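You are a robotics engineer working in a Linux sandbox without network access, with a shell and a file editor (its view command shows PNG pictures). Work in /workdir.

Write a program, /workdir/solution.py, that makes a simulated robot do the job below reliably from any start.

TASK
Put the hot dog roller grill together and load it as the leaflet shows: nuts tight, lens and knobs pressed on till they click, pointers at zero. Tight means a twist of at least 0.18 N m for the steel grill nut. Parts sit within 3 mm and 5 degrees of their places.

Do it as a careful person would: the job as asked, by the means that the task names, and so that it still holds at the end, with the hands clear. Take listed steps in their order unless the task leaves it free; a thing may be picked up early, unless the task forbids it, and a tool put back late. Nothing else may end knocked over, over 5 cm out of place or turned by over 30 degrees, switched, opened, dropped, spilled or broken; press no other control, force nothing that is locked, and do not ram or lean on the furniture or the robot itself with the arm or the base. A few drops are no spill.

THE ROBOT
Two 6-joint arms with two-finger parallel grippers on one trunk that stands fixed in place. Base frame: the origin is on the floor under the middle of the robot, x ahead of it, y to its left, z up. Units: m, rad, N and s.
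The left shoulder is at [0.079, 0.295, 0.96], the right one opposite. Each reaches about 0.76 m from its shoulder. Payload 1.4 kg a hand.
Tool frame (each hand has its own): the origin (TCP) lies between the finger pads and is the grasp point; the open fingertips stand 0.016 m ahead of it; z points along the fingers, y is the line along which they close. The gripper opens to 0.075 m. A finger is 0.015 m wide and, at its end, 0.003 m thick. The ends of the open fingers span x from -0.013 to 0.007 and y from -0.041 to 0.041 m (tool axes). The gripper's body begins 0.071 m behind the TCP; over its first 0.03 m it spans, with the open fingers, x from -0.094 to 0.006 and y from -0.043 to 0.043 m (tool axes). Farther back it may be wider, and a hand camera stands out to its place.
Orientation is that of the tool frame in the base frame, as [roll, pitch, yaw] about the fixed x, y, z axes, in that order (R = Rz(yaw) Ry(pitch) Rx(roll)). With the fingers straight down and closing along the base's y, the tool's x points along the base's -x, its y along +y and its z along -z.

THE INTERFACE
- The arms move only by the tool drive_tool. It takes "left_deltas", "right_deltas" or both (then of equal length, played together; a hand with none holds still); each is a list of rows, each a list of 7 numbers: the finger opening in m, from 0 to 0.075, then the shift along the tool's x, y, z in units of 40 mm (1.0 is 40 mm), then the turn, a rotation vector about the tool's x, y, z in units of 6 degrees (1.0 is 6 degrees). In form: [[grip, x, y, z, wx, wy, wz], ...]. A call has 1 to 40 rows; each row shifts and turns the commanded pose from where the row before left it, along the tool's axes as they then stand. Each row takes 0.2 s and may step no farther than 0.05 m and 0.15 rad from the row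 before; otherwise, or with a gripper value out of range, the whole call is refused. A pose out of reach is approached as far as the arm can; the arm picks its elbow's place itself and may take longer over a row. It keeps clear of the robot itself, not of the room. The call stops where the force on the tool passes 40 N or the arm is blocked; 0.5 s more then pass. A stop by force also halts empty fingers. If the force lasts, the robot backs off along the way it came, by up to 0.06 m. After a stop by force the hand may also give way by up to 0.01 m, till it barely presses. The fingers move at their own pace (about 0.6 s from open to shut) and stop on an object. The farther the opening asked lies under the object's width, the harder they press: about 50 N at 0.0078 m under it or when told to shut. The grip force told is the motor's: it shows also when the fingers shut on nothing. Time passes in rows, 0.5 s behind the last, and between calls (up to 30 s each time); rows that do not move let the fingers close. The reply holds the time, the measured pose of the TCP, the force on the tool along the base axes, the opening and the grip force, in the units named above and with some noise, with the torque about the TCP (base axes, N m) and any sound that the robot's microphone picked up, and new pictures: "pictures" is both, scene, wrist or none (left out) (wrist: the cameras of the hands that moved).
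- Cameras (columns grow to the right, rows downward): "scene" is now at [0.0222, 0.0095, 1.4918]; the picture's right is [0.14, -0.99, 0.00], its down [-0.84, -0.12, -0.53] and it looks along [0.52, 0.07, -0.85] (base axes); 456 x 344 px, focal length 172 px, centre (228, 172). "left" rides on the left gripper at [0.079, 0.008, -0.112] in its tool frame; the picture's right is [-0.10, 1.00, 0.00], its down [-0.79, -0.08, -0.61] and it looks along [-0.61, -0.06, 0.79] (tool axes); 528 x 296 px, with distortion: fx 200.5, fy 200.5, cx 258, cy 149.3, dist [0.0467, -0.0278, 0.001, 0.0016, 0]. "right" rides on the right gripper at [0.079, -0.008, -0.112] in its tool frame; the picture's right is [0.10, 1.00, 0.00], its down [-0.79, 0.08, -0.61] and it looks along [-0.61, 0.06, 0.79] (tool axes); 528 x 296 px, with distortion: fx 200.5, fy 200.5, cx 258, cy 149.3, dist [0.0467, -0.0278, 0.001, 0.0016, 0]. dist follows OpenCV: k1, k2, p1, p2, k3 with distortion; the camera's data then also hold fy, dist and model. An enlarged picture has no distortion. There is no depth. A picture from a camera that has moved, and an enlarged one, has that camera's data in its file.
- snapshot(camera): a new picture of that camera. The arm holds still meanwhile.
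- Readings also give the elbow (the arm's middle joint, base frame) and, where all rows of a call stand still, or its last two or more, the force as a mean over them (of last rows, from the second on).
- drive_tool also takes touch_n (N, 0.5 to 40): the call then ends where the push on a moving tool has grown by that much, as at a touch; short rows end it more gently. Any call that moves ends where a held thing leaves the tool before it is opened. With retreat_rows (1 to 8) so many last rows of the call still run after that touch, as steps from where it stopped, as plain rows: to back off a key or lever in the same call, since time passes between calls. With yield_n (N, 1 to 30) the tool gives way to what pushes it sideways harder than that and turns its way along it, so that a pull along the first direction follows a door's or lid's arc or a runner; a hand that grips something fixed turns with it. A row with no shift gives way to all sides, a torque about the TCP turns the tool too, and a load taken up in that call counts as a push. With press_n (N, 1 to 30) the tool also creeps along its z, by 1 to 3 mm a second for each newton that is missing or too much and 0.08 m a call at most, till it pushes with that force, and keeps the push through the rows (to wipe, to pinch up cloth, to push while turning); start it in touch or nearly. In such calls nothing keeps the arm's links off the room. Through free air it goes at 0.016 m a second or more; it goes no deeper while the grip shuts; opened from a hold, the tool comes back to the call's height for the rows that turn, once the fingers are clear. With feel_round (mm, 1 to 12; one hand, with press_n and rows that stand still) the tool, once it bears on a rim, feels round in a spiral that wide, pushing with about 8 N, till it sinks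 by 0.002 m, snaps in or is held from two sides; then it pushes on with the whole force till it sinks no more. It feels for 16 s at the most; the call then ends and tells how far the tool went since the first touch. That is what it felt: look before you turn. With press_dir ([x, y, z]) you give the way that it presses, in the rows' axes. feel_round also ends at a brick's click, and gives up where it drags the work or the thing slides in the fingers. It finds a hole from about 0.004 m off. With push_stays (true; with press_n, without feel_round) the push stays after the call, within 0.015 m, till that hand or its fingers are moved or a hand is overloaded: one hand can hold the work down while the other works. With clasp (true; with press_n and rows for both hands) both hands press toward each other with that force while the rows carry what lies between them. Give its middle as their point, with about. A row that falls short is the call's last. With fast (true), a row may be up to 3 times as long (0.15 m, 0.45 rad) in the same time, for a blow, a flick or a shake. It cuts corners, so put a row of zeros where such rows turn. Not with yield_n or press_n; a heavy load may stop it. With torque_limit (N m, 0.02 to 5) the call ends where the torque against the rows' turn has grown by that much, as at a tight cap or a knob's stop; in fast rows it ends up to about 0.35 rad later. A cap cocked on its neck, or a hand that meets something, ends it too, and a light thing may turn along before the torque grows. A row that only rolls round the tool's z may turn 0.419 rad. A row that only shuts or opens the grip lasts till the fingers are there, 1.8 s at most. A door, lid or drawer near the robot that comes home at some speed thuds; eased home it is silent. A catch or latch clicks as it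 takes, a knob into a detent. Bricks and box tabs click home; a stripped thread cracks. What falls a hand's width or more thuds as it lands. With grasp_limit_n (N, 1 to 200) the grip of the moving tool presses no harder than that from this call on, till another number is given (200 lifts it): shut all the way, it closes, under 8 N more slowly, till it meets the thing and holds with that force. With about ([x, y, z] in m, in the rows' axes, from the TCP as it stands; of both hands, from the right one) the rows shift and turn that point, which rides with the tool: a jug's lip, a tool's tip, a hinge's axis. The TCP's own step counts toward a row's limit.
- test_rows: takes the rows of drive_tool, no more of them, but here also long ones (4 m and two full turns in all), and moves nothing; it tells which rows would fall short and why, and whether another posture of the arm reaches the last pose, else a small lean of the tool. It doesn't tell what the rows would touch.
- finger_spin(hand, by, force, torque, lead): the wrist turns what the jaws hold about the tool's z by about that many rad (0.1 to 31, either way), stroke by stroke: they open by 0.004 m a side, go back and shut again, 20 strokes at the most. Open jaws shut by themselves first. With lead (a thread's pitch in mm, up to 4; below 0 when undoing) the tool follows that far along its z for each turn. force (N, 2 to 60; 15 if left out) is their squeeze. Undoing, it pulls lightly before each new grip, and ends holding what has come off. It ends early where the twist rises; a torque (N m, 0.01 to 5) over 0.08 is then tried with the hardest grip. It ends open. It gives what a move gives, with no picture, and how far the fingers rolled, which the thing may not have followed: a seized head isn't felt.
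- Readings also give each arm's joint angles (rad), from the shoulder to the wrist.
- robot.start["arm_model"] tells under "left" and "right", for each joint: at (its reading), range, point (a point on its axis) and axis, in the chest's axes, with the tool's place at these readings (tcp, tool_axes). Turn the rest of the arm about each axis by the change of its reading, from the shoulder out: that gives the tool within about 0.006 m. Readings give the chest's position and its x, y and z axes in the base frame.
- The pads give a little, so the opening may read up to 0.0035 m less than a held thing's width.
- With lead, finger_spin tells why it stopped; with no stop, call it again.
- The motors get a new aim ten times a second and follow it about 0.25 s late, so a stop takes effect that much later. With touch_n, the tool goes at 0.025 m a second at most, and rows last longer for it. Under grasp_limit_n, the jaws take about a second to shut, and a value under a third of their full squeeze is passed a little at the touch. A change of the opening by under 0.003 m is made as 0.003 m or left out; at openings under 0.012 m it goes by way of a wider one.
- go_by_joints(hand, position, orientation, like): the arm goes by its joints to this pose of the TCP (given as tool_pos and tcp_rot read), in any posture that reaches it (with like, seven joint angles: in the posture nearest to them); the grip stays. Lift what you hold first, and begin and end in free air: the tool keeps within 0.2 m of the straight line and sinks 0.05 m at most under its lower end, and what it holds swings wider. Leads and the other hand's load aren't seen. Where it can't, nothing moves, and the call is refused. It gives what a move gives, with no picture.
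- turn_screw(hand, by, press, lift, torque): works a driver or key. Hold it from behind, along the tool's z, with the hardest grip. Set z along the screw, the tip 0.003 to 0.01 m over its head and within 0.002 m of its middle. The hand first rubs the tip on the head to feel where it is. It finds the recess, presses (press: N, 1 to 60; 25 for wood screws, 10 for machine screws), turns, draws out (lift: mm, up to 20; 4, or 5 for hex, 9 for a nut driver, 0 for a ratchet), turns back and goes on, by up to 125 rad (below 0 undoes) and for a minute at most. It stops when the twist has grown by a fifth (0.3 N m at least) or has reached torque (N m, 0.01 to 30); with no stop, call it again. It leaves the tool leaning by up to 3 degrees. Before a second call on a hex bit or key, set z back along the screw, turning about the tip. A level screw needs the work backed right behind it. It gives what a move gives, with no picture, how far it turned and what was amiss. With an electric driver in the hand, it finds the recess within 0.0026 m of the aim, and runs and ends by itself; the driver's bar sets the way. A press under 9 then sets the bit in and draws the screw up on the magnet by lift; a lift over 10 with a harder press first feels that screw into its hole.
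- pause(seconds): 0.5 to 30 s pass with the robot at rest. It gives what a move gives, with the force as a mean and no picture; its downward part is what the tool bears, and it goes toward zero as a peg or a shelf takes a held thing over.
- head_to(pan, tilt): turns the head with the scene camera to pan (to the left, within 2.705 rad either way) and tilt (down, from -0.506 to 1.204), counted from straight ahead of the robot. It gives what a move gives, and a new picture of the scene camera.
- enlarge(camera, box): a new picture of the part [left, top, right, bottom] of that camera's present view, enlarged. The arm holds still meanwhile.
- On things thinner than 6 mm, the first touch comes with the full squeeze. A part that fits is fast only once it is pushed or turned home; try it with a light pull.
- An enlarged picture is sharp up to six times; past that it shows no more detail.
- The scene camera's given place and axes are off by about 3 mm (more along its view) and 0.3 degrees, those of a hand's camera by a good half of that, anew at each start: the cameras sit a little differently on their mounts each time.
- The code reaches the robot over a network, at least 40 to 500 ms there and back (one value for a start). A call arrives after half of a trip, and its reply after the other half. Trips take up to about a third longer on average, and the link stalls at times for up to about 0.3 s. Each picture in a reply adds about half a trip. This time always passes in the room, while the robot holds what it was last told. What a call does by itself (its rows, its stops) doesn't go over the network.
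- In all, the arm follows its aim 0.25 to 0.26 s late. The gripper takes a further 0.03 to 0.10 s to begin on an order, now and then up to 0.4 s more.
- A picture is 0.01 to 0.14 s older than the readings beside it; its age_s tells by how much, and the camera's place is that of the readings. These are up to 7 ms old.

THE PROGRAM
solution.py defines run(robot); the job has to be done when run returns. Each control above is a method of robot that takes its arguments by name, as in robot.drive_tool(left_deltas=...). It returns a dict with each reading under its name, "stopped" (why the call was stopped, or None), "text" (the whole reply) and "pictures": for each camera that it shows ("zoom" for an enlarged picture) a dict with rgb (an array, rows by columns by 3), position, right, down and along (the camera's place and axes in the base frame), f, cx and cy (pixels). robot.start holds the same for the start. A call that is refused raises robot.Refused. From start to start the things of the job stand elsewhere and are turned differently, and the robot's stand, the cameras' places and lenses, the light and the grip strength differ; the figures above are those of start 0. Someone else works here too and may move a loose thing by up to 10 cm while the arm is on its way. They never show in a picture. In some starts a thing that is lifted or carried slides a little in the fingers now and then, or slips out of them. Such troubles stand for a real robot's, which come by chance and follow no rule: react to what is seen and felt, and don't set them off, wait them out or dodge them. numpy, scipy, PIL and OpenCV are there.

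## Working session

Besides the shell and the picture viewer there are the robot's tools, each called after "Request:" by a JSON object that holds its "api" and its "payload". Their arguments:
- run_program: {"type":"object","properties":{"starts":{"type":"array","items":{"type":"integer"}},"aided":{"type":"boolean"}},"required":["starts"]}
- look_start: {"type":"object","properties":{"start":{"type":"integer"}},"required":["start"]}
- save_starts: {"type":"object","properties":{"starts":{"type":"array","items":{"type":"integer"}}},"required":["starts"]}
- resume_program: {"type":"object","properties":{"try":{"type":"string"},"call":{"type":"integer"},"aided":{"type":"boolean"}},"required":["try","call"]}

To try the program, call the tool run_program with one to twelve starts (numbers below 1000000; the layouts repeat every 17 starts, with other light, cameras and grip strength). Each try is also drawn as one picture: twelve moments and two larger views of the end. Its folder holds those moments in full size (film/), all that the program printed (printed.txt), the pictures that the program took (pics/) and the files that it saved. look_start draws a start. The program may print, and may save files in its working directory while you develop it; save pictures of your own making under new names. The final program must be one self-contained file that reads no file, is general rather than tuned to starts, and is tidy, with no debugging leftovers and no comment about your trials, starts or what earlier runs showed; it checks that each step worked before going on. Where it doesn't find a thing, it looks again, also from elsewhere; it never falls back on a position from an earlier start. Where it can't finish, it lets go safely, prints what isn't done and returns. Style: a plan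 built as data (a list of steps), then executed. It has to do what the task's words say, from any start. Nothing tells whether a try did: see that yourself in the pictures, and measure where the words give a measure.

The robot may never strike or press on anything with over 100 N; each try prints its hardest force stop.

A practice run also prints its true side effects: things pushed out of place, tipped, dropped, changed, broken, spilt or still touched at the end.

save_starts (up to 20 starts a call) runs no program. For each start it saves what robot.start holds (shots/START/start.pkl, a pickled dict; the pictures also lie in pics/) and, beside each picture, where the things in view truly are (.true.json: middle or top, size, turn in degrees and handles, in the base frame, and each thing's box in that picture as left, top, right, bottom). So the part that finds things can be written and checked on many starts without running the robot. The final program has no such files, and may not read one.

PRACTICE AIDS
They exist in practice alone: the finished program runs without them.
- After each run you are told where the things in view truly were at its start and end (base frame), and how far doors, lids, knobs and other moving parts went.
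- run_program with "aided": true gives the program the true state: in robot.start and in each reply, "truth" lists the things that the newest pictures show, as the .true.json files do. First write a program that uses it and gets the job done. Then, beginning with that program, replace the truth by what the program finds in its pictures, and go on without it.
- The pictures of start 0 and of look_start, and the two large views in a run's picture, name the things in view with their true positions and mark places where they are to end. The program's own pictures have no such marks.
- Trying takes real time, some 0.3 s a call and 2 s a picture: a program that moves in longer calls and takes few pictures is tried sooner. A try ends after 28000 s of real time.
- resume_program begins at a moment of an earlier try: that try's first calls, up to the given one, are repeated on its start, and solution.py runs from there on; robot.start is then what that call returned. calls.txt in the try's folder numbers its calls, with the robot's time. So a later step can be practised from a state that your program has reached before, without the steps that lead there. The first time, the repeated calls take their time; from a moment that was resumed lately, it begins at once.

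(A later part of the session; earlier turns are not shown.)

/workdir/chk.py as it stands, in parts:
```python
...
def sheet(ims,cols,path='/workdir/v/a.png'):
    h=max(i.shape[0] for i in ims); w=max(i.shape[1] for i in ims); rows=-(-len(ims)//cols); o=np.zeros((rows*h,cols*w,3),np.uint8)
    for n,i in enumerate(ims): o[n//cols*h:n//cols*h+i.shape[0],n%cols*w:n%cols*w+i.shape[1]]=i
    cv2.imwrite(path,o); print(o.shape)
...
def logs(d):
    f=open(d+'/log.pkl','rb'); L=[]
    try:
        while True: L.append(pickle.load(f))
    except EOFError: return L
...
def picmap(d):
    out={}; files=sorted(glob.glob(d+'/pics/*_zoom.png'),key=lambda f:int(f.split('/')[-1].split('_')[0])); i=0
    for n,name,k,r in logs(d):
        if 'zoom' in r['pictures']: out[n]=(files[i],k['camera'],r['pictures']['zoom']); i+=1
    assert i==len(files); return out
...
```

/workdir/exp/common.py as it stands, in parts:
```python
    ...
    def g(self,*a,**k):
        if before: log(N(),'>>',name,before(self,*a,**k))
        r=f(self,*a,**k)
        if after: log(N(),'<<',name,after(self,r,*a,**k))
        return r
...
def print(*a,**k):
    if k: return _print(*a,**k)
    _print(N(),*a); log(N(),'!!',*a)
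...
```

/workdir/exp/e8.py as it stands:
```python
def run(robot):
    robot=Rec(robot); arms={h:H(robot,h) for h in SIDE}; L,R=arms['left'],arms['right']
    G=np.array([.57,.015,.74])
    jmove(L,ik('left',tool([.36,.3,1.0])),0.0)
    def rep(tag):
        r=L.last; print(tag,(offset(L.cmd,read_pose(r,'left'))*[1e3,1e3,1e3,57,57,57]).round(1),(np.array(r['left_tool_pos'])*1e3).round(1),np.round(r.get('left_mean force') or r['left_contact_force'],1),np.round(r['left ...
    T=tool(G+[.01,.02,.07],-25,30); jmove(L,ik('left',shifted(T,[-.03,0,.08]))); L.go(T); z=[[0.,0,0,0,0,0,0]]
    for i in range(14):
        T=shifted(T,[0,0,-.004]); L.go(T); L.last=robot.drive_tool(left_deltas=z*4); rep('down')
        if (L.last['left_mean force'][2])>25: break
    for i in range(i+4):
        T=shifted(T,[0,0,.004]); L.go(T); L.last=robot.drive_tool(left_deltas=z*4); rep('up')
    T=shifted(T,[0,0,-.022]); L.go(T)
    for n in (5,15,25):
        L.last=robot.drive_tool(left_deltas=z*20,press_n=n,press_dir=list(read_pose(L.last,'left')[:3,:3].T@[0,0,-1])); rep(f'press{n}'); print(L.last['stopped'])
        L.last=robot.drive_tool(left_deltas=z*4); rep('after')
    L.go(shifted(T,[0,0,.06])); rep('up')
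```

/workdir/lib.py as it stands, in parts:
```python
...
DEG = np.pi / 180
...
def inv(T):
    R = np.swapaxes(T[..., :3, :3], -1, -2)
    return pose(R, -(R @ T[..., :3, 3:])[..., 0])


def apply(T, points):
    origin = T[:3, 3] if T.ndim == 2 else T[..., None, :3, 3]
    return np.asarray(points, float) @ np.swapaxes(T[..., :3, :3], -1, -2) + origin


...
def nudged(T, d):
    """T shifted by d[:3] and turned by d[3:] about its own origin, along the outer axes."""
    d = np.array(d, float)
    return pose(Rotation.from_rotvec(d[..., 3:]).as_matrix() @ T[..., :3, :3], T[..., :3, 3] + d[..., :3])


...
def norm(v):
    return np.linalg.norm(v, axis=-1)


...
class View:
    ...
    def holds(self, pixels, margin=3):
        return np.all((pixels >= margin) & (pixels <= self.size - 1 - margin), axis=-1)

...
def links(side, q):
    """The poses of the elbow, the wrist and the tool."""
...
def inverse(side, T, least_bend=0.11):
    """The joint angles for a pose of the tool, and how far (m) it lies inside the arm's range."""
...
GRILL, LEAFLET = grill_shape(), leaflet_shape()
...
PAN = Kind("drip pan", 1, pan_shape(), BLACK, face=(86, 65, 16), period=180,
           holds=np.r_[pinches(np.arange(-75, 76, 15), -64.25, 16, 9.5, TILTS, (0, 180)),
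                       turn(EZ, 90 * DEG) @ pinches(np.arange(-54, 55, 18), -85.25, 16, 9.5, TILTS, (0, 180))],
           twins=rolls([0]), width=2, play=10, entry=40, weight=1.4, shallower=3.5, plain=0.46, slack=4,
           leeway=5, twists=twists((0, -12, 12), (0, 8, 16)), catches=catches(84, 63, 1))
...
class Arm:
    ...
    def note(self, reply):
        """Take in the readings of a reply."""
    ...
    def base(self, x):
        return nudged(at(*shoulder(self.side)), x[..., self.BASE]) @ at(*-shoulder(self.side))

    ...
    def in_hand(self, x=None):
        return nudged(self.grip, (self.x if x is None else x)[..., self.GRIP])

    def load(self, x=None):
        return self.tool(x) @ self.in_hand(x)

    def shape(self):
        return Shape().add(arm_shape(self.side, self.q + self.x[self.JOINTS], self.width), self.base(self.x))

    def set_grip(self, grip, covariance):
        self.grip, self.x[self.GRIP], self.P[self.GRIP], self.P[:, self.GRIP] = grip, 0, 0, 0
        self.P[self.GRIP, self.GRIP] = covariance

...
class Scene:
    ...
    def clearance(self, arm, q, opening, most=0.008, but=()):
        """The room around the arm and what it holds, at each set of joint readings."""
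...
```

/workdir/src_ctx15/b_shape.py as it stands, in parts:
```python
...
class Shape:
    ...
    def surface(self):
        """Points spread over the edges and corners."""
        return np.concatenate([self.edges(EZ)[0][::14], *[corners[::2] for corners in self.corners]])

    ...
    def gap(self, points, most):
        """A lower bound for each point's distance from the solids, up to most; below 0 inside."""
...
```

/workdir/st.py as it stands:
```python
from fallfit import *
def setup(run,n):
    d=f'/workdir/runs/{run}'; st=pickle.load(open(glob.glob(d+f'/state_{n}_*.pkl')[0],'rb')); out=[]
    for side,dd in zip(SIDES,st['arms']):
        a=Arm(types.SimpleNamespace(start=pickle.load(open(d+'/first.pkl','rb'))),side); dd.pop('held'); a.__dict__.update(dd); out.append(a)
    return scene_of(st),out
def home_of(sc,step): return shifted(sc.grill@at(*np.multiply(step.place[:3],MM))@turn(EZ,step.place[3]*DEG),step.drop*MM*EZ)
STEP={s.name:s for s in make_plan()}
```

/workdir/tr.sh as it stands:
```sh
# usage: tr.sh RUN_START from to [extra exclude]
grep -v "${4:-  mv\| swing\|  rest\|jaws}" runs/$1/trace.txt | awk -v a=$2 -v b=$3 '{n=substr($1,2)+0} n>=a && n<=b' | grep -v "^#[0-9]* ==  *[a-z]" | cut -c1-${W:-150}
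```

View /workdir/v/a.png

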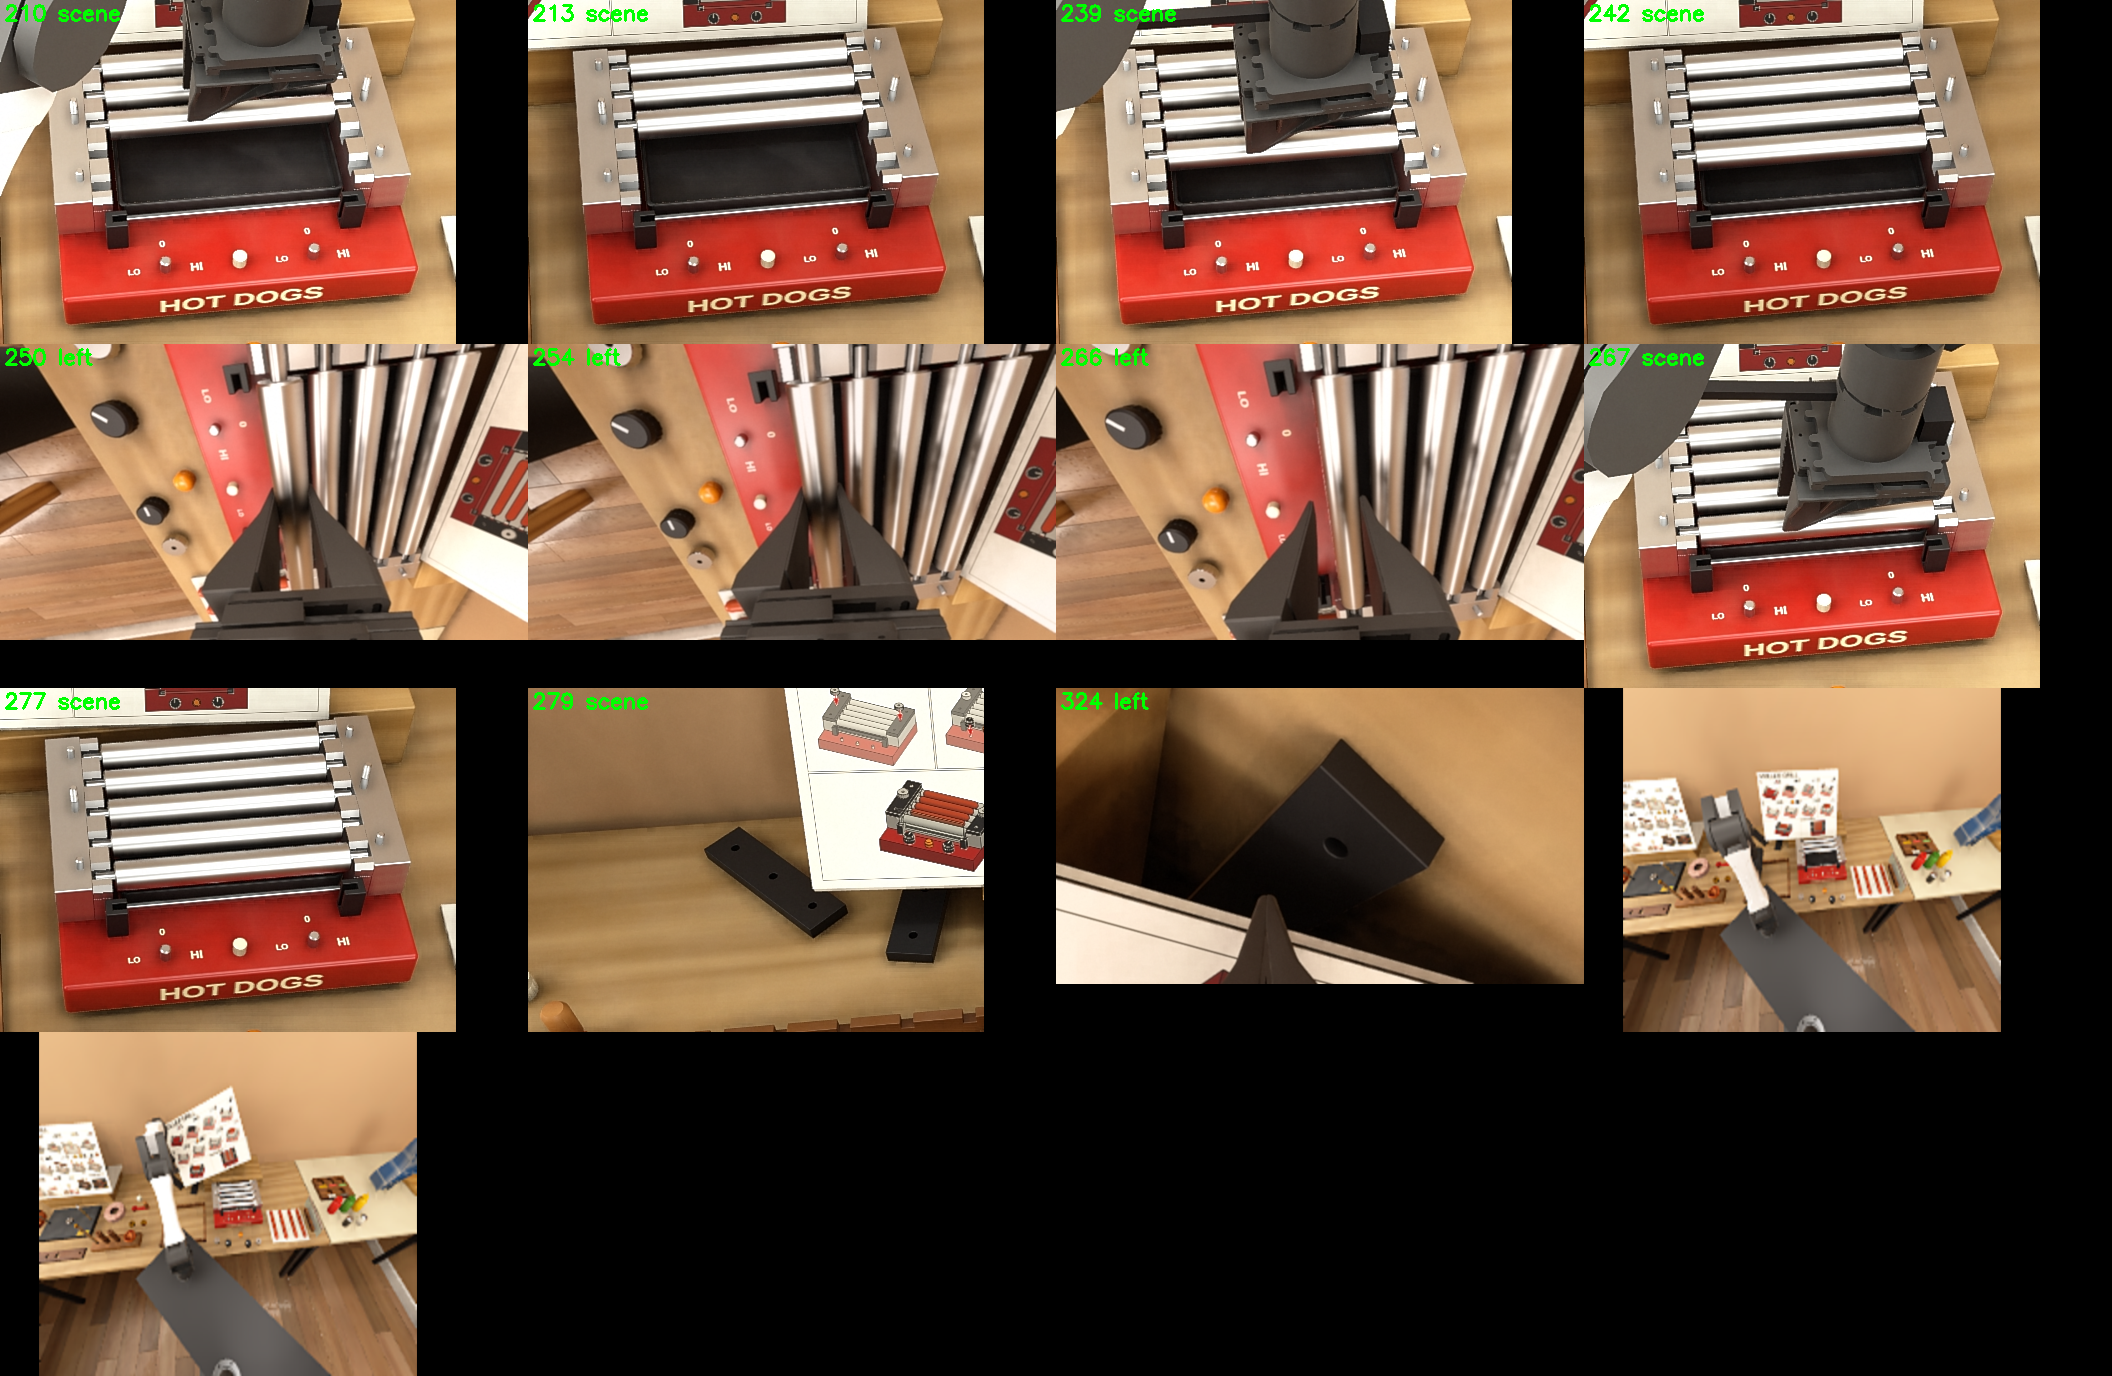

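```bash
cd /workdir; cat > t1.py <<'E'
from st import *
d='/workdir/runs/036_start87'; M=picmap(d); ims=[]
for n in [n for n in sorted(M) if (n<=7 or 17<=n<=190) and M[n][1]=='scene']:
    im=cv2.resize(cv2.imread(M[n][0]),None,fx=.7,fy=.7); cv2.putText(im,f'{n}',(4,20),0,.7,(0,255,0),2); ims.append(im)
sheet(ims,6)
E
python3 t1.py; W=170 sh tr.sh 036_start87 20 135 | grep -v "SEE . grill\|SEE . fing" | head -70
```

```text
(723, 1914, 3)
#24 >> pull drip pan left cost 16.7 tilt 50 push 0 [138.9 -321.2 0.6] yaw 36.5 way [-78 -8 1] to [79.9 -297.2 1.1] yaw 24.0
#26 SEE l pan ok share 0.75 n 188 off [5.2 -0.1 4.5 -0.1 -0.7 0.2] sd [0.93 0.27 0.45 0.16 0.16 0.20] tool [-2.2 0.4 -3.8 0.1 0.4 -0.1] 0.4s
#40 >> find_again drip pan [79.9 -297.2 1.1] yaw 24.0
#42 << sight drip pan [84.6 -294.5 0.5] yaw 28.2
#42 << pull [79.9 -297.2 1.1] yaw 24.0
#42 >> pull drip pan left cost 5.6 tilt 30 push 0 [84.6 -294.5 0.5] yaw 28.2 way [-36 23 0] to [70.0 -278.3 0.7] yaw 16.3
#44 SEE l pan ok share 0.93 n 169 off [5.0 -2.5 -0.9 -0.5 -0.5 0.0] sd [0.25 0.39 0.47 0.24 0.23 0.17] tool [-0.8 0.5 0.9 0.3 0.2 0.1] 0.4s
#59 >> find_again drip pan [70.0 -278.3 0.7] yaw 16.3
#61 << sight drip pan [83.5 -281.6 0.5] yaw 22.6
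#61 << pull [70.0 -278.3 0.7] yaw 16.3
#61 >> pick drip pan left cost 8.5 hold [16 -64 23] tilt 10 lean 16 [83.5 -281.6 0.5] yaw 22.6
#61 >> take_hold drip pan left
#65 SEE l pan ok share 0.76 n 173 off [2.8 1.2 2.7 0.0 -0.4 0.1] sd [0.16 0.48 0.50 0.28 0.29 0.13] tool [-1.4 -0.2 -2.2 0.0 0.3 -0.0] 0.0s
#86 SEE l pan ok share 0.70 n 172 off [1.8 -0.9 -4.3 1.2 2.6 0.3] sd [0.29 0.77 0.57 0.41 0.51 0.25] tool [0.1 0.1 -0.1 0.0 -0.0 -0.1] 0.3s
#88 SEE l pan ok share 0.58 n 181 off [-0.1 -0.1 0.6 -0.7 -0.8 -0.1] sd [0.56 0.43 0.53 0.39 0.39 0.16] tool [-0.0 -0.0 0.0 0.0 -0.0 0.0] 0.4s
#93 SEE l pan ok share 0.61 n 181 off [-0.5 0.3 0.7 -0.0 -0.1 -0.1] sd [0.52 0.40 0.46 0.35 0.33 0.14] tool [-0.0 -0.0 0.0 0.0 -0.0 0.0] 0.3s
#95 OVER share 0.71 n 300 off [1.9 0.6 -2.1 0.1 -0.2 -0.0]
#95 SEE l pan ok share 0.73 n 17 off [-0.2 -0.7 -1.1 0.4 -0.6 0.1] sd [1.34 1.27 0.73 0.52 0.46 0.42] tool [-0.1 -0.1 -0.2 0.0 -0.0 0.0] 0.2s
#106 << lower True [27.2 -0.9 46.1] yaw -89.9
#106 >> feel_middle 
#115 << feel_middle True [26.5 -0.8 46.7] yaw -90.0
#120 OVER share 0.71 n 245 off [1.6 0.6 -1.8 0.1 -0.2 0.0]
#120 << check drip pan share 0.95 n 134 off [-2.6 -0.2 -0.5 1.1 -0.8 -0.1] sd [0.37 0.31 0.26 0.25 0.24 0.13] [24.6 1.7 44.5] yaw -90.1
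#120 == STEP roller 1 t 245 cpu 66
#120 >> pick roller left cost 2.4 hold [-24 0 9] tilt 0 lean 0 [-59.3 196.4 19.8] yaw 0.4
#120 >> take_hold roller left
#122 SEE l roller ok share 0.75 n 129 off [-1.5 1.0 -0.0 -0.0 0.1 -0.2] sd [0.16 0.15 0.59 0.36 0.35 0.10] tool [0.4 -0.0 0.0 -0.0 -0.1 0.0] 0.3s
#128 SEE l roller ok share 0.49 n 104 off [0.3 -0.0 0.9 0.4 -0.5 0.1] sd [0.27 0.22 1.42 1.18 1.19 0.19] tool [-0.0 -0.0 0.0 -0.0 -0.0 0.0] 0.3s
#130 SEE l roller ok share 0.51 n 105 off [-0.1 0.3 -0.4 0.6 0.6 0.2] sd [0.30 0.19 1.50 1.17 1.16 0.17] tool [-0.0 0.0 -0.0 0.0 -0.0 0.0] 0.3s
#135 SEE l roller ok share 0.62 n 107 off [-0.3 0.3 0.6 0.4 0.7 0.2] sd [0.25 0.24 1.32 1.14 1.22 0.15] tool [0.0 0.0 0.0 -0.0 -0.0 -0.0] 0.3s
```

View /workdir/v/a.png

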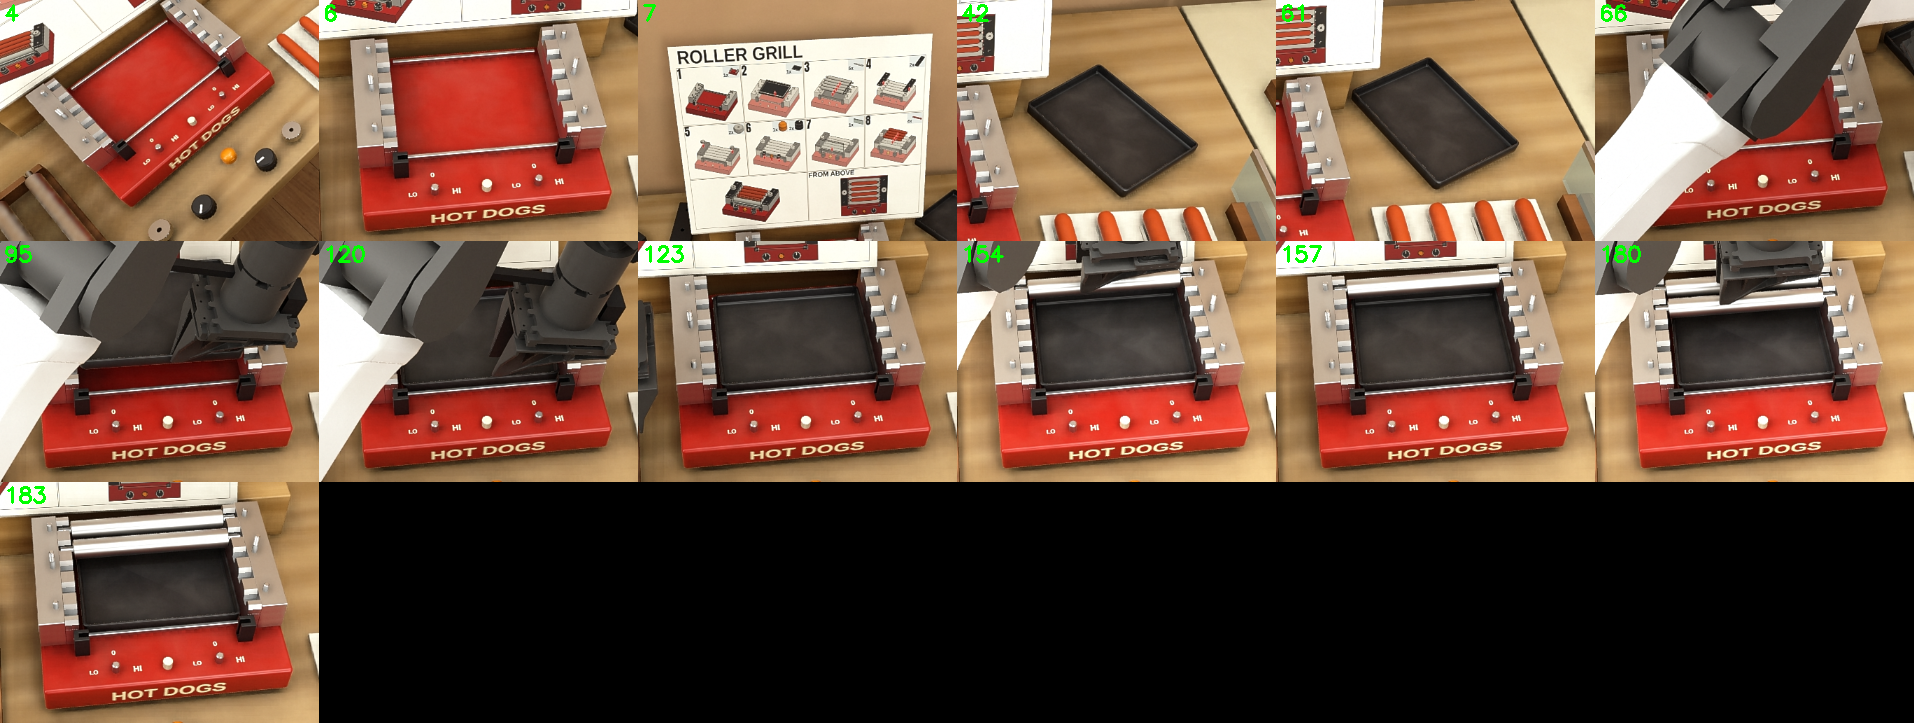

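```bash
cd /workdir; W=175 sh tr.sh 036_start87 61 92 xxx | cut -c1-175; cat > t1.py <<'E'
from st import *
d='/workdir/runs/036_start87'; M=picmap(d); ims=[]
for n in [n for n in sorted(M) if (62<=n<=95)]:
    im=cv2.imread(M[n][0]); cv2.putText(im,f'{n}',(4,20),0,.7,(0,255,0),2); ims.append(im)
for f in ('02_96s','03_159s','04_221s'): ims.append(cv2.imread(d+f'/film/{f}.png')[:344,:528])
sheet(ims,4)
E
python3 t1.py; sed -n '61,90p' runs/036_start87/calls.txt | tr '\n' ';'
```

```text
#61 << sight drip pan [83.5 -281.6 0.5] yaw 22.6
#61 << pull [70.0 -278.3 0.7] yaw 16.3
#61 >> pick drip pan left cost 8.5 hold [16 -64 23] tilt 10 lean 16 [83.5 -281.6 0.5] yaw 22.6
#61 >> take_hold drip pan left
#64   rest l 2 q3 43 moved [-1.1 0.7 -1.3]
#64  swing l q [13 68 43 54 94 -111] miss [-4.0 2.6 -10.0 0.4 1.0 -0.2] t 172
#65 SEE l pan ok share 0.76 n 173 off [2.8 1.2 2.7 0.0 -0.4 0.1] sd [0.16 0.48 0.50 0.28 0.29 0.13] tool [-1.4 -0.2 -2.2 0.0 0.3 -0.0] 0.0s
#68   rest l 1 q3 41 moved [0.3 0.1 -0.2]
#68   mv l way [4 -1 -32] miss [-0.3 0.5 -1.7 0.1 0.2 -0.2] lead [0 0 0] F [0.0 0.6 -0.1] M [0.01 0.01 -0.01] w 22.0
#71   rest l 2 q3 37 moved [0.7 -2.0 0.9]
#71   mv l way [4 -3 -21] miss [-0.2 0.0 -4.5 0.1 0.2 -0.1] lead [-0 0 -1] F [-1.0 0.2 0.6] M [0.00 0.03 -0.03] w 22.0
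#74   rest l 2 q3 36 moved [-0.2 -0.8 0.2]
#74   mv l way [-0 0 -4] miss [-1.0 0.5 -2.6 0.0 0.3 0.3] lead [-0 0 -4] F [-0.9 0.5 -0.2] M [0.00 0.04 0.04] w 22.0
#76   rest l 1 q3 35 moved [0.0 0.0 0.0]
#76   mv l way [-1 1 -3] miss [-2.5 0.8 -0.9 0.0 0.3 0.2] lead [-1 1 -6] F [-0.8 -0.1 0.3] M [-0.02 0.02 0.01] w 22.0
#79   rest l 2 q3 35 moved [0.0 0.7 -0.4]
#79   mv l way [-2 1 -1] miss [-2.5 0.8 -0.2 0.1 0.5 -0.0] lead [-3 1 -7] F [0.5 -0.3 0.3] M [-0.04 0.03 -0.02] w 22.0
#81   rest l 1 q3 36 moved [0.1 0.0 0.4]
#81   mv l way [-2 1 -0] miss [-1.8 0.6 -0.2 0.1 0.5 -0.0] lead [-4 2 -7] F [0.8 -0.3 0.2] M [-0.02 -0.04 0.01] w 22.0
#83   rest l 1 q3 37 moved [0.0 -0.1 0.0]
#83  jaws l 0.0 -> 2.5 f 51 moved [1.0 0.3 1.5 0.1 -0.4 0.0] F [-0.2 -0.1 0.2]
#85   rest l 1 q3 43 moved [0.1 0.0 0.4]
#85   mv l way [-8 6 33] miss [1.8 3.1 7.5 -0.1 -0.6 0.1] lead [0 0 0] F [0.8 0.2 -2.2] M [0.03 0.11 -0.02] w 2.5
#86 SEE l pan ok share 0.70 n 172 off [1.8 -0.9 -4.3 1.2 2.6 0.3] sd [0.29 0.77 0.57 0.41 0.51 0.25] tool [0.1 0.1 -0.1 0.0 -0.0 -0.1] 0.3s
#87  swing l q [8 47 66 78 100 -38] miss [1.0 5.9 3.2 1.2 -0.3 0.2] t 207
#88 SEE l pan ok share 0.58 n 181 off [-0.1 -0.1 0.6 -0.7 -0.8 -0.1] sd [0.56 0.43 0.53 0.39 0.39 0.16] tool [-0.0 -0.0 0.0 0.0 -0.0 0.0] 0.4s
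#89 SEE l grill ok share 0.81 n 121 off [-4.8 -0.1 0.3 0.0 0.8 -0.2] sd [0.32 0.40 0.83 0.26 0.16 0.14] tool [3.0 0.0 -0.6 -0.1 -0.8 0.2] 0.4s
#90   mv l way [-2 4 -15] miss [0.5 2.6 -3.3 0.4 0.1 -0.1] lead [0 0 0] F [-1.8 -0.4 -1.6] M [-0.06 -0.01 -0.06] w 2.5
#91   mv l way [0 3 -9] miss [0.9 1.3 -1.0 0.2 -0.1 -0.1] lead [0 2 -3] F [-0.5 -1.4 -0.8] M [-0.08 0.02 -0.04] w 2.5
#92   mv l way [1 1 -1] miss [0.0 0.7 -0.2 0.0 0.2 0.1] lead [1 3 -3] F [1.9 -1.0 -1.7] M [-0.14 0.07 0.03] w 2.5
(1032, 2112, 3)
61 159.0 s enlarge;62 168.6 s drive_tool;63 170.1 s pause;64 171.6 s pause;65 171.8 s enlarge;66 172.3 s enlarge;67 173.9 s drive_tool;68 175.4 s pause;69 176.6 s drive_tool;70 178.0 s pause;71 179.5 s pause;72 180.5 s drive_tool;73 182.0 s pause;74 183.4 s pause;75 184.4 s drive_tool;76 185.9 s pause;77 187.1 s drive_tool;78 188.6 s pause;79 190.1 s pause;80 191.0 s drive_tool;81 192.5 s pause;82 193.7 s drive_tool;83 195.2 s pause;84 197.3 s drive_tool;85 198.9 s pause;86 199.2 s enlarge;87 206.6 s drive_tool;88 206.9 s enlarge;89 207.7 s enlarge;90 209.4 s drive_tool;
```

View /workdir/v/a.png

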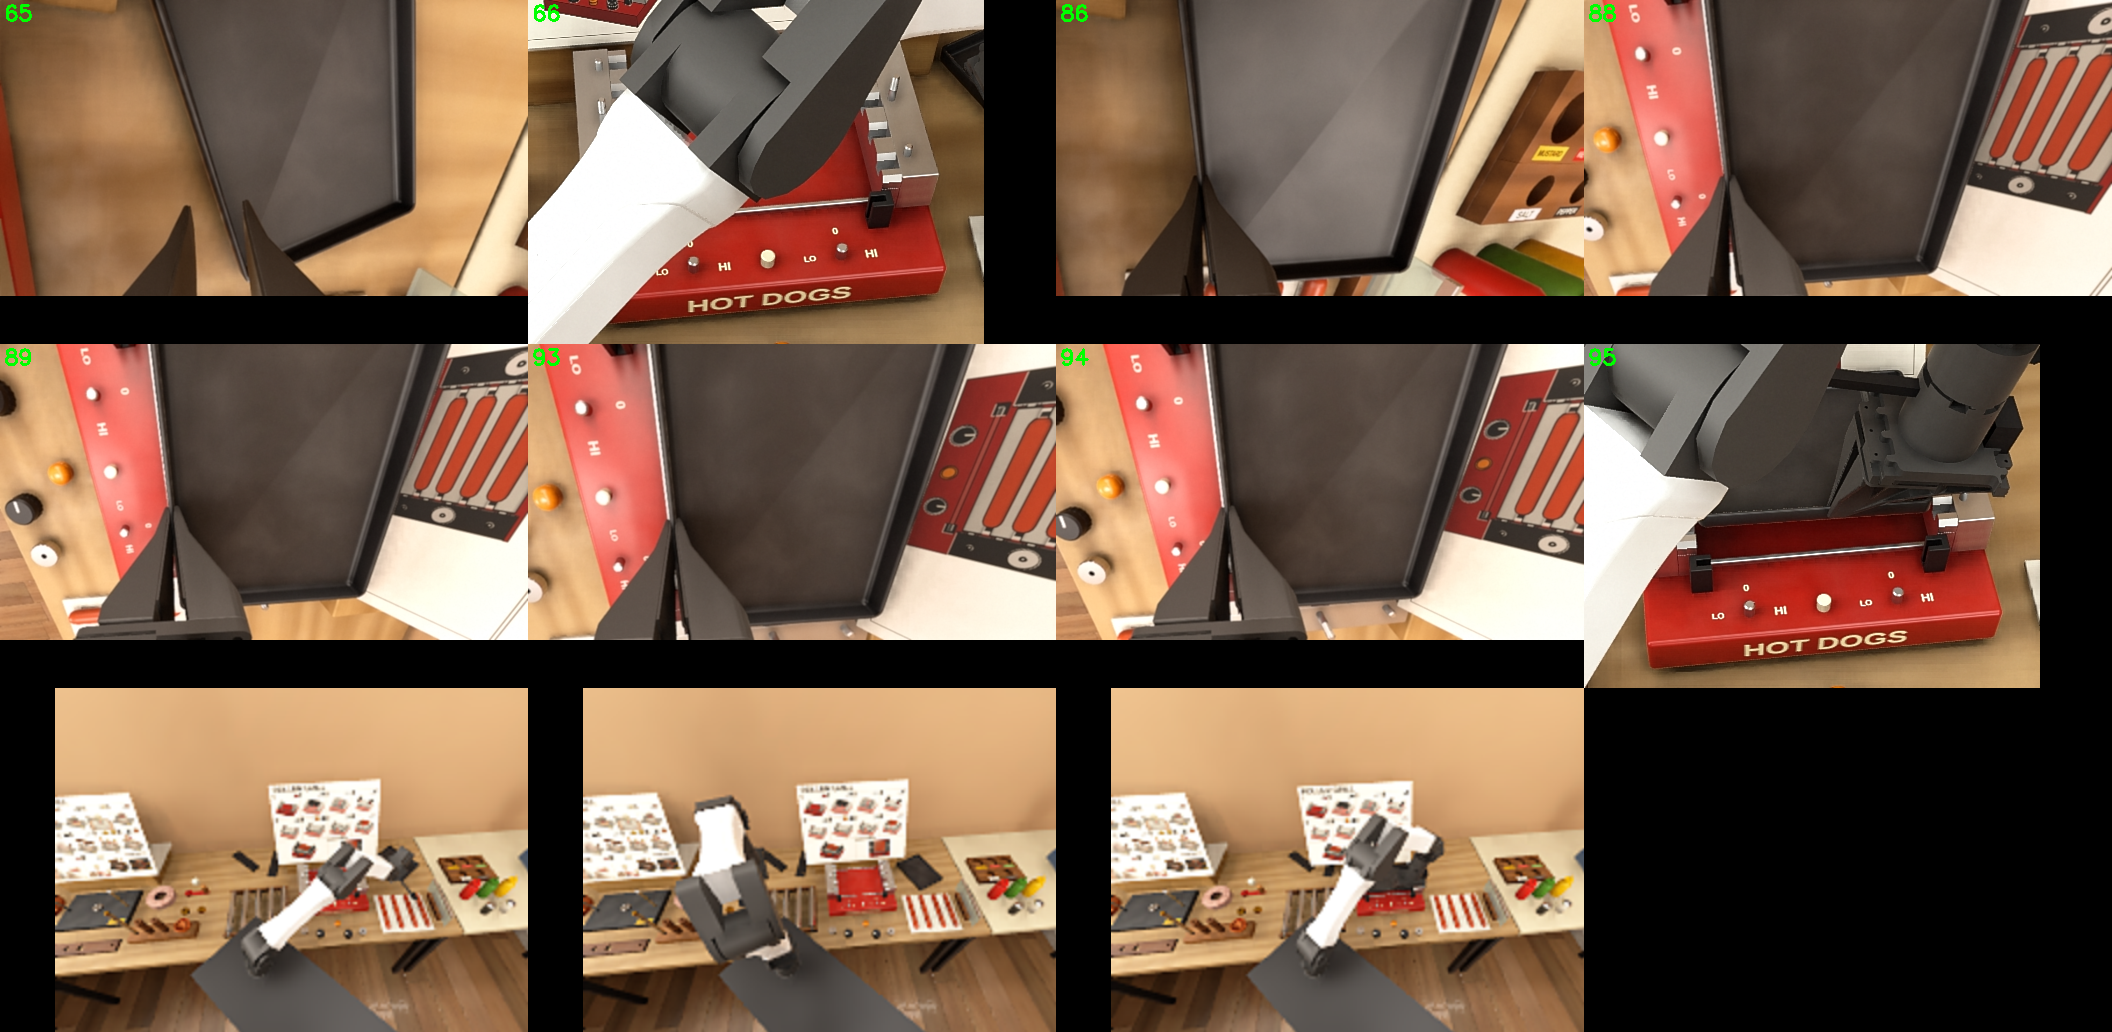

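```bash
cd /workdir; cat > t1.py <<'E'
from st import *
sc,arms=setup('036_start87',120); a=arms[0]; d='/workdir/runs/036_start87'
L=logs(d); R=lambda n:[x for x in L if x[0]==n][0]
print(R(87)[3]['text'][:300], R(87)[3].get('heard'))
a.note(R(85)[3]); T=a.reading; x=a.x.copy(); x[a.PLAY]=0; a.x=x
pan=next(t for t in sc.things if t.kind is PAN); a.held=pan
i=np.argmin(norm(PAN.holds[:,:3,3]*1e3-(16,-64,23))+np.abs(np.arccos(-PAN.holds[:,2,2])/DEG-10)); 
for hold in PAN.holds[norm(PAN.holds[:,:3,3]*1e3-(16,-64,23))<2]:
    a.set_grip(inv(hold),np.eye(6)); print(rel(sc.grill,a.load()))
    if norm(rel(sc.grill,a.load())[:2]-(83,-281))<30: break
Li=inv(sc.leaflet); qs=[]
for row in R(87)[2]['left_deltas']:
    T=T@nudged(np.eye(4),np.array(row[1:])*np.repeat((0.04,6*DEG),3)); q=inverse('left',T)[0]; qs.append(q)
    el,wr,tool=(a.base(a.x)@X for X in links('left',q+a.x[a.JOINTS])); P=apply(Li@tool@a.in_hand(),PAN.shape.surface()); g=LEAFLET.gap(P,0.06)
    print(np.round(q/DEG), 'tool',np.round(apply(Li,tool[:3,3])*1e3),'pan nearest',np.round(P[g.argmin()]*1e3),'gap %.0f'%(g.min()*1e3),'clear %.0f'%(sc.clearance(a,q[None],row[0],0.06)[0]*1e3))
E
python3 t1.py; grep -n "def surface" -A12 src/b_shape.py;  grep -n "def gap" -A12 src/b_shape.py
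```

```text
t: 206.6
left_tool_pos: [0.4495, 0.3015, 0.8761]
left_tcp_rot: [3.124, -0.252, 2.333]
left_contact_force: [-3.7, 0.1, -1.0]
left_moment: [-0.1, 0.06, -0.05]
left_gripper_width: 0.0025
left_gripper_force: 51.4
left_joint angles: [0.136, 0.829, 0.0, 1.141, 1.36, 1.74, -0.656]
left_elbow: [0.2721, 0.27 None
[  72.92 -281.21   46.45   16.9     0.09 -169.15]
[  13.   69.   44.   52.   94. -111.] tool [ -73. -219.   57.] pan nearest [  19. -202.   49.] gap 13 clear 13
[  13.   67.   46.   52.   94. -111.] tool [ -75. -217.   73.] pan nearest [  26. -211.   68.] gap 8 clear 8
[  13.   62.   49.   53.   94. -111.] tool [ -78. -213.   95.] pan nearest [  22. -198.   87.] gap -11 clear -11
[  13.   58.   53.   53.   94. -111.] tool [ -83. -207.  117.] pan nearest [  21. -206.  102.] gap -4 clear -4
[  13.   54.   56.   53.   93. -111.] tool [ -88. -201.  139.] pan nearest [  16. -200.  124.] gap 11 clear 11
[  13.   49.   59.   53.   93. -111.] tool [ -94. -193.  160.] pan nearest [  10. -192.  145.] gap 27 clear 27
[  13.   45.   63.   54.   93. -111.] tool [-101. -184.  180.] pan nearest [   3. -184.  166.] gap 43 clear 43
[  13.   40.   67.   54.   92. -111.] tool [-109. -174.  199.] pan nearest [  -5. -174.  185.] gap 60 clear 60
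[  13.   36.   70.   54.   92. -111.] tool [-117. -163.  217.] pan nearest [  -2. -265.  258.] gap 60 clear 60
[  13.   31.   74.   54.   92. -111.] tool [-127. -151.  234.] pan nearest [ -11. -252.  276.] gap 60 clear 60
[  13.   26.   78.   55.   91. -111.] tool [-137. -137.  250.] pan nearest [ -21. -238.  294.] gap 60 clear 60
[  13.   21.   82.   55.   91. -111.] tool [-147. -122.  265.] pan nearest [ -33. -224.  310.] gap 60 clear 60
[  13.   16.   86.   55.   91. -111.] tool [-158. -108.  276.] pan nearest [ -43. -208.  323.] gap 60 clear 60
[  13.   18.   85.   57.   91. -106.] tool [-155. -103.  265.] pan nearest [ -30. -194.  305.] gap 60 clear 60
[  12.   20.   83.   58.   92. -102.] tool [-152.  -97.  254.] pan nearest [ -19. -179.  287.] gap 60 clear 60
[ 12.  23.  82.  60.  93. -97.] tool [-150.  -92.  243.] pan nearest [ -10. -163.  270.] gap 60 clear 60
[ 12.  25.  80.  61.  93. -93.] tool [-148.  -86.  233.] pan nearest [  -2. -146.  253.] gap 60 clear 60
[ 11.  27.  79.  63.  94. -88.] tool [-147.  -80.  222.] pan nearest [   4. -128.  237.] gap 60 clear 60
[ 11.  29.  78.  64.  94. -84.] tool [-146.  -74.  213.] pan nearest [  14. -108.  210.] gap 56 clear 56
[ 11.  31.  76.  66.  95. -79.] tool [-146.  -68.  203.] pan nearest [ 16. -88. 195.] gap 47 clear 47
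[ 10.  33.  75.  68.  96. -75.] tool [-146.  -62.  193.] pan nearest [ 17. -68. 182.] gap 39 clear 39
[ 10.  35.  74.  69.  96. -70.] tool [-146.  -56.  184.] pan nearest [ 16. -47. 170.] gap 34 clear 34
[ 10.  37.  72.  71.  97. -66.] tool [-147.  -49.  176.] pan nearest [ 14. -27. 159.] gap 30 clear 30
[  9.  39.  71.  72.  98. -61.] tool [-148.  -43.  167.] pan nearest [ 10.  -9. 149.] gap 29 clear 29
[  9.  41.  70.  74.  98. -56.] tool [-150.  -37.  159.] pan nearest [  5.  11. 140.] gap 29 clear 29
[  9.  43.  68.  75.  99. -52.] tool [-152.  -31.  151.] pan nearest [ -2.  30. 133.] gap 31 clear 27
[  8.  45.  67.  77. 100. -47.] tool [-154.  -26.  143.] pan nearest [-10.  49. 127.] gap 34 clear 17
[  8.  47.  65.  79. 100. -42.] tool [-156.  -20.  136.] pan nearest [-36. -96. 115.] gap 39 clear 15
[  8.  49.  64.  80. 101. -39.] tool [-158.  -16.  131.] pan nearest [-34. -85. 109.] gap 34 clear 20
[  8.  49.  64.  80. 101. -38.] tool [-158.  -14.  128.] pan nearest [-33. -80. 105.] gap 33 clear 19
99:    def surface(self):
100-        """Points spread over the edges and corners."""
101-        return np.concatenate([self.edges(EZ)[0][::14], *[corners[::2] for corners in self.corners]])
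102-
103-    def hides(self, eye, points, margin):
104-        """Which points the solids, grown by margin, hide from the eye."""
105-        hidden = np.zeros(len(points), bool)
106-        rays = points - eye
107-        for planes in self.solids:
108-            room = margin - planes[:, :3] @ eye - planes[:, 3]
109-            rate = rays @ planes[:, :3].T
110-            t = room / np.where(np.abs(rate) < 1e-12, 1e-12, rate)
111-            enter = np.where(rate < 0, t, 0).max(axis=1, initial=0)
116:    def gap(self, points, most):
117-        """A lower bound for each point's distance from the solids, up to most; below 0 inside."""
118-        def near(points, corners):
119-            return np.all((points > corners.min(axis=0) - most) & (points < corners.max(axis=0) + most), axis=1)
120-
121-        gaps = np.full(len(points), float(most))
122-        rows = np.flatnonzero(near(points, np.concatenate(self.corners)))
123-        for planes, corners in zip(self.solids, self.corners) if len(rows) else ():
124-            close = rows[near(points[rows], corners)]
125-            gaps[close] = np.minimum(gaps[close], (points[close] @ planes[:, :3].T + planes[:, 3]).max(axis=1))
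126-        return gaps
127-
128-
```

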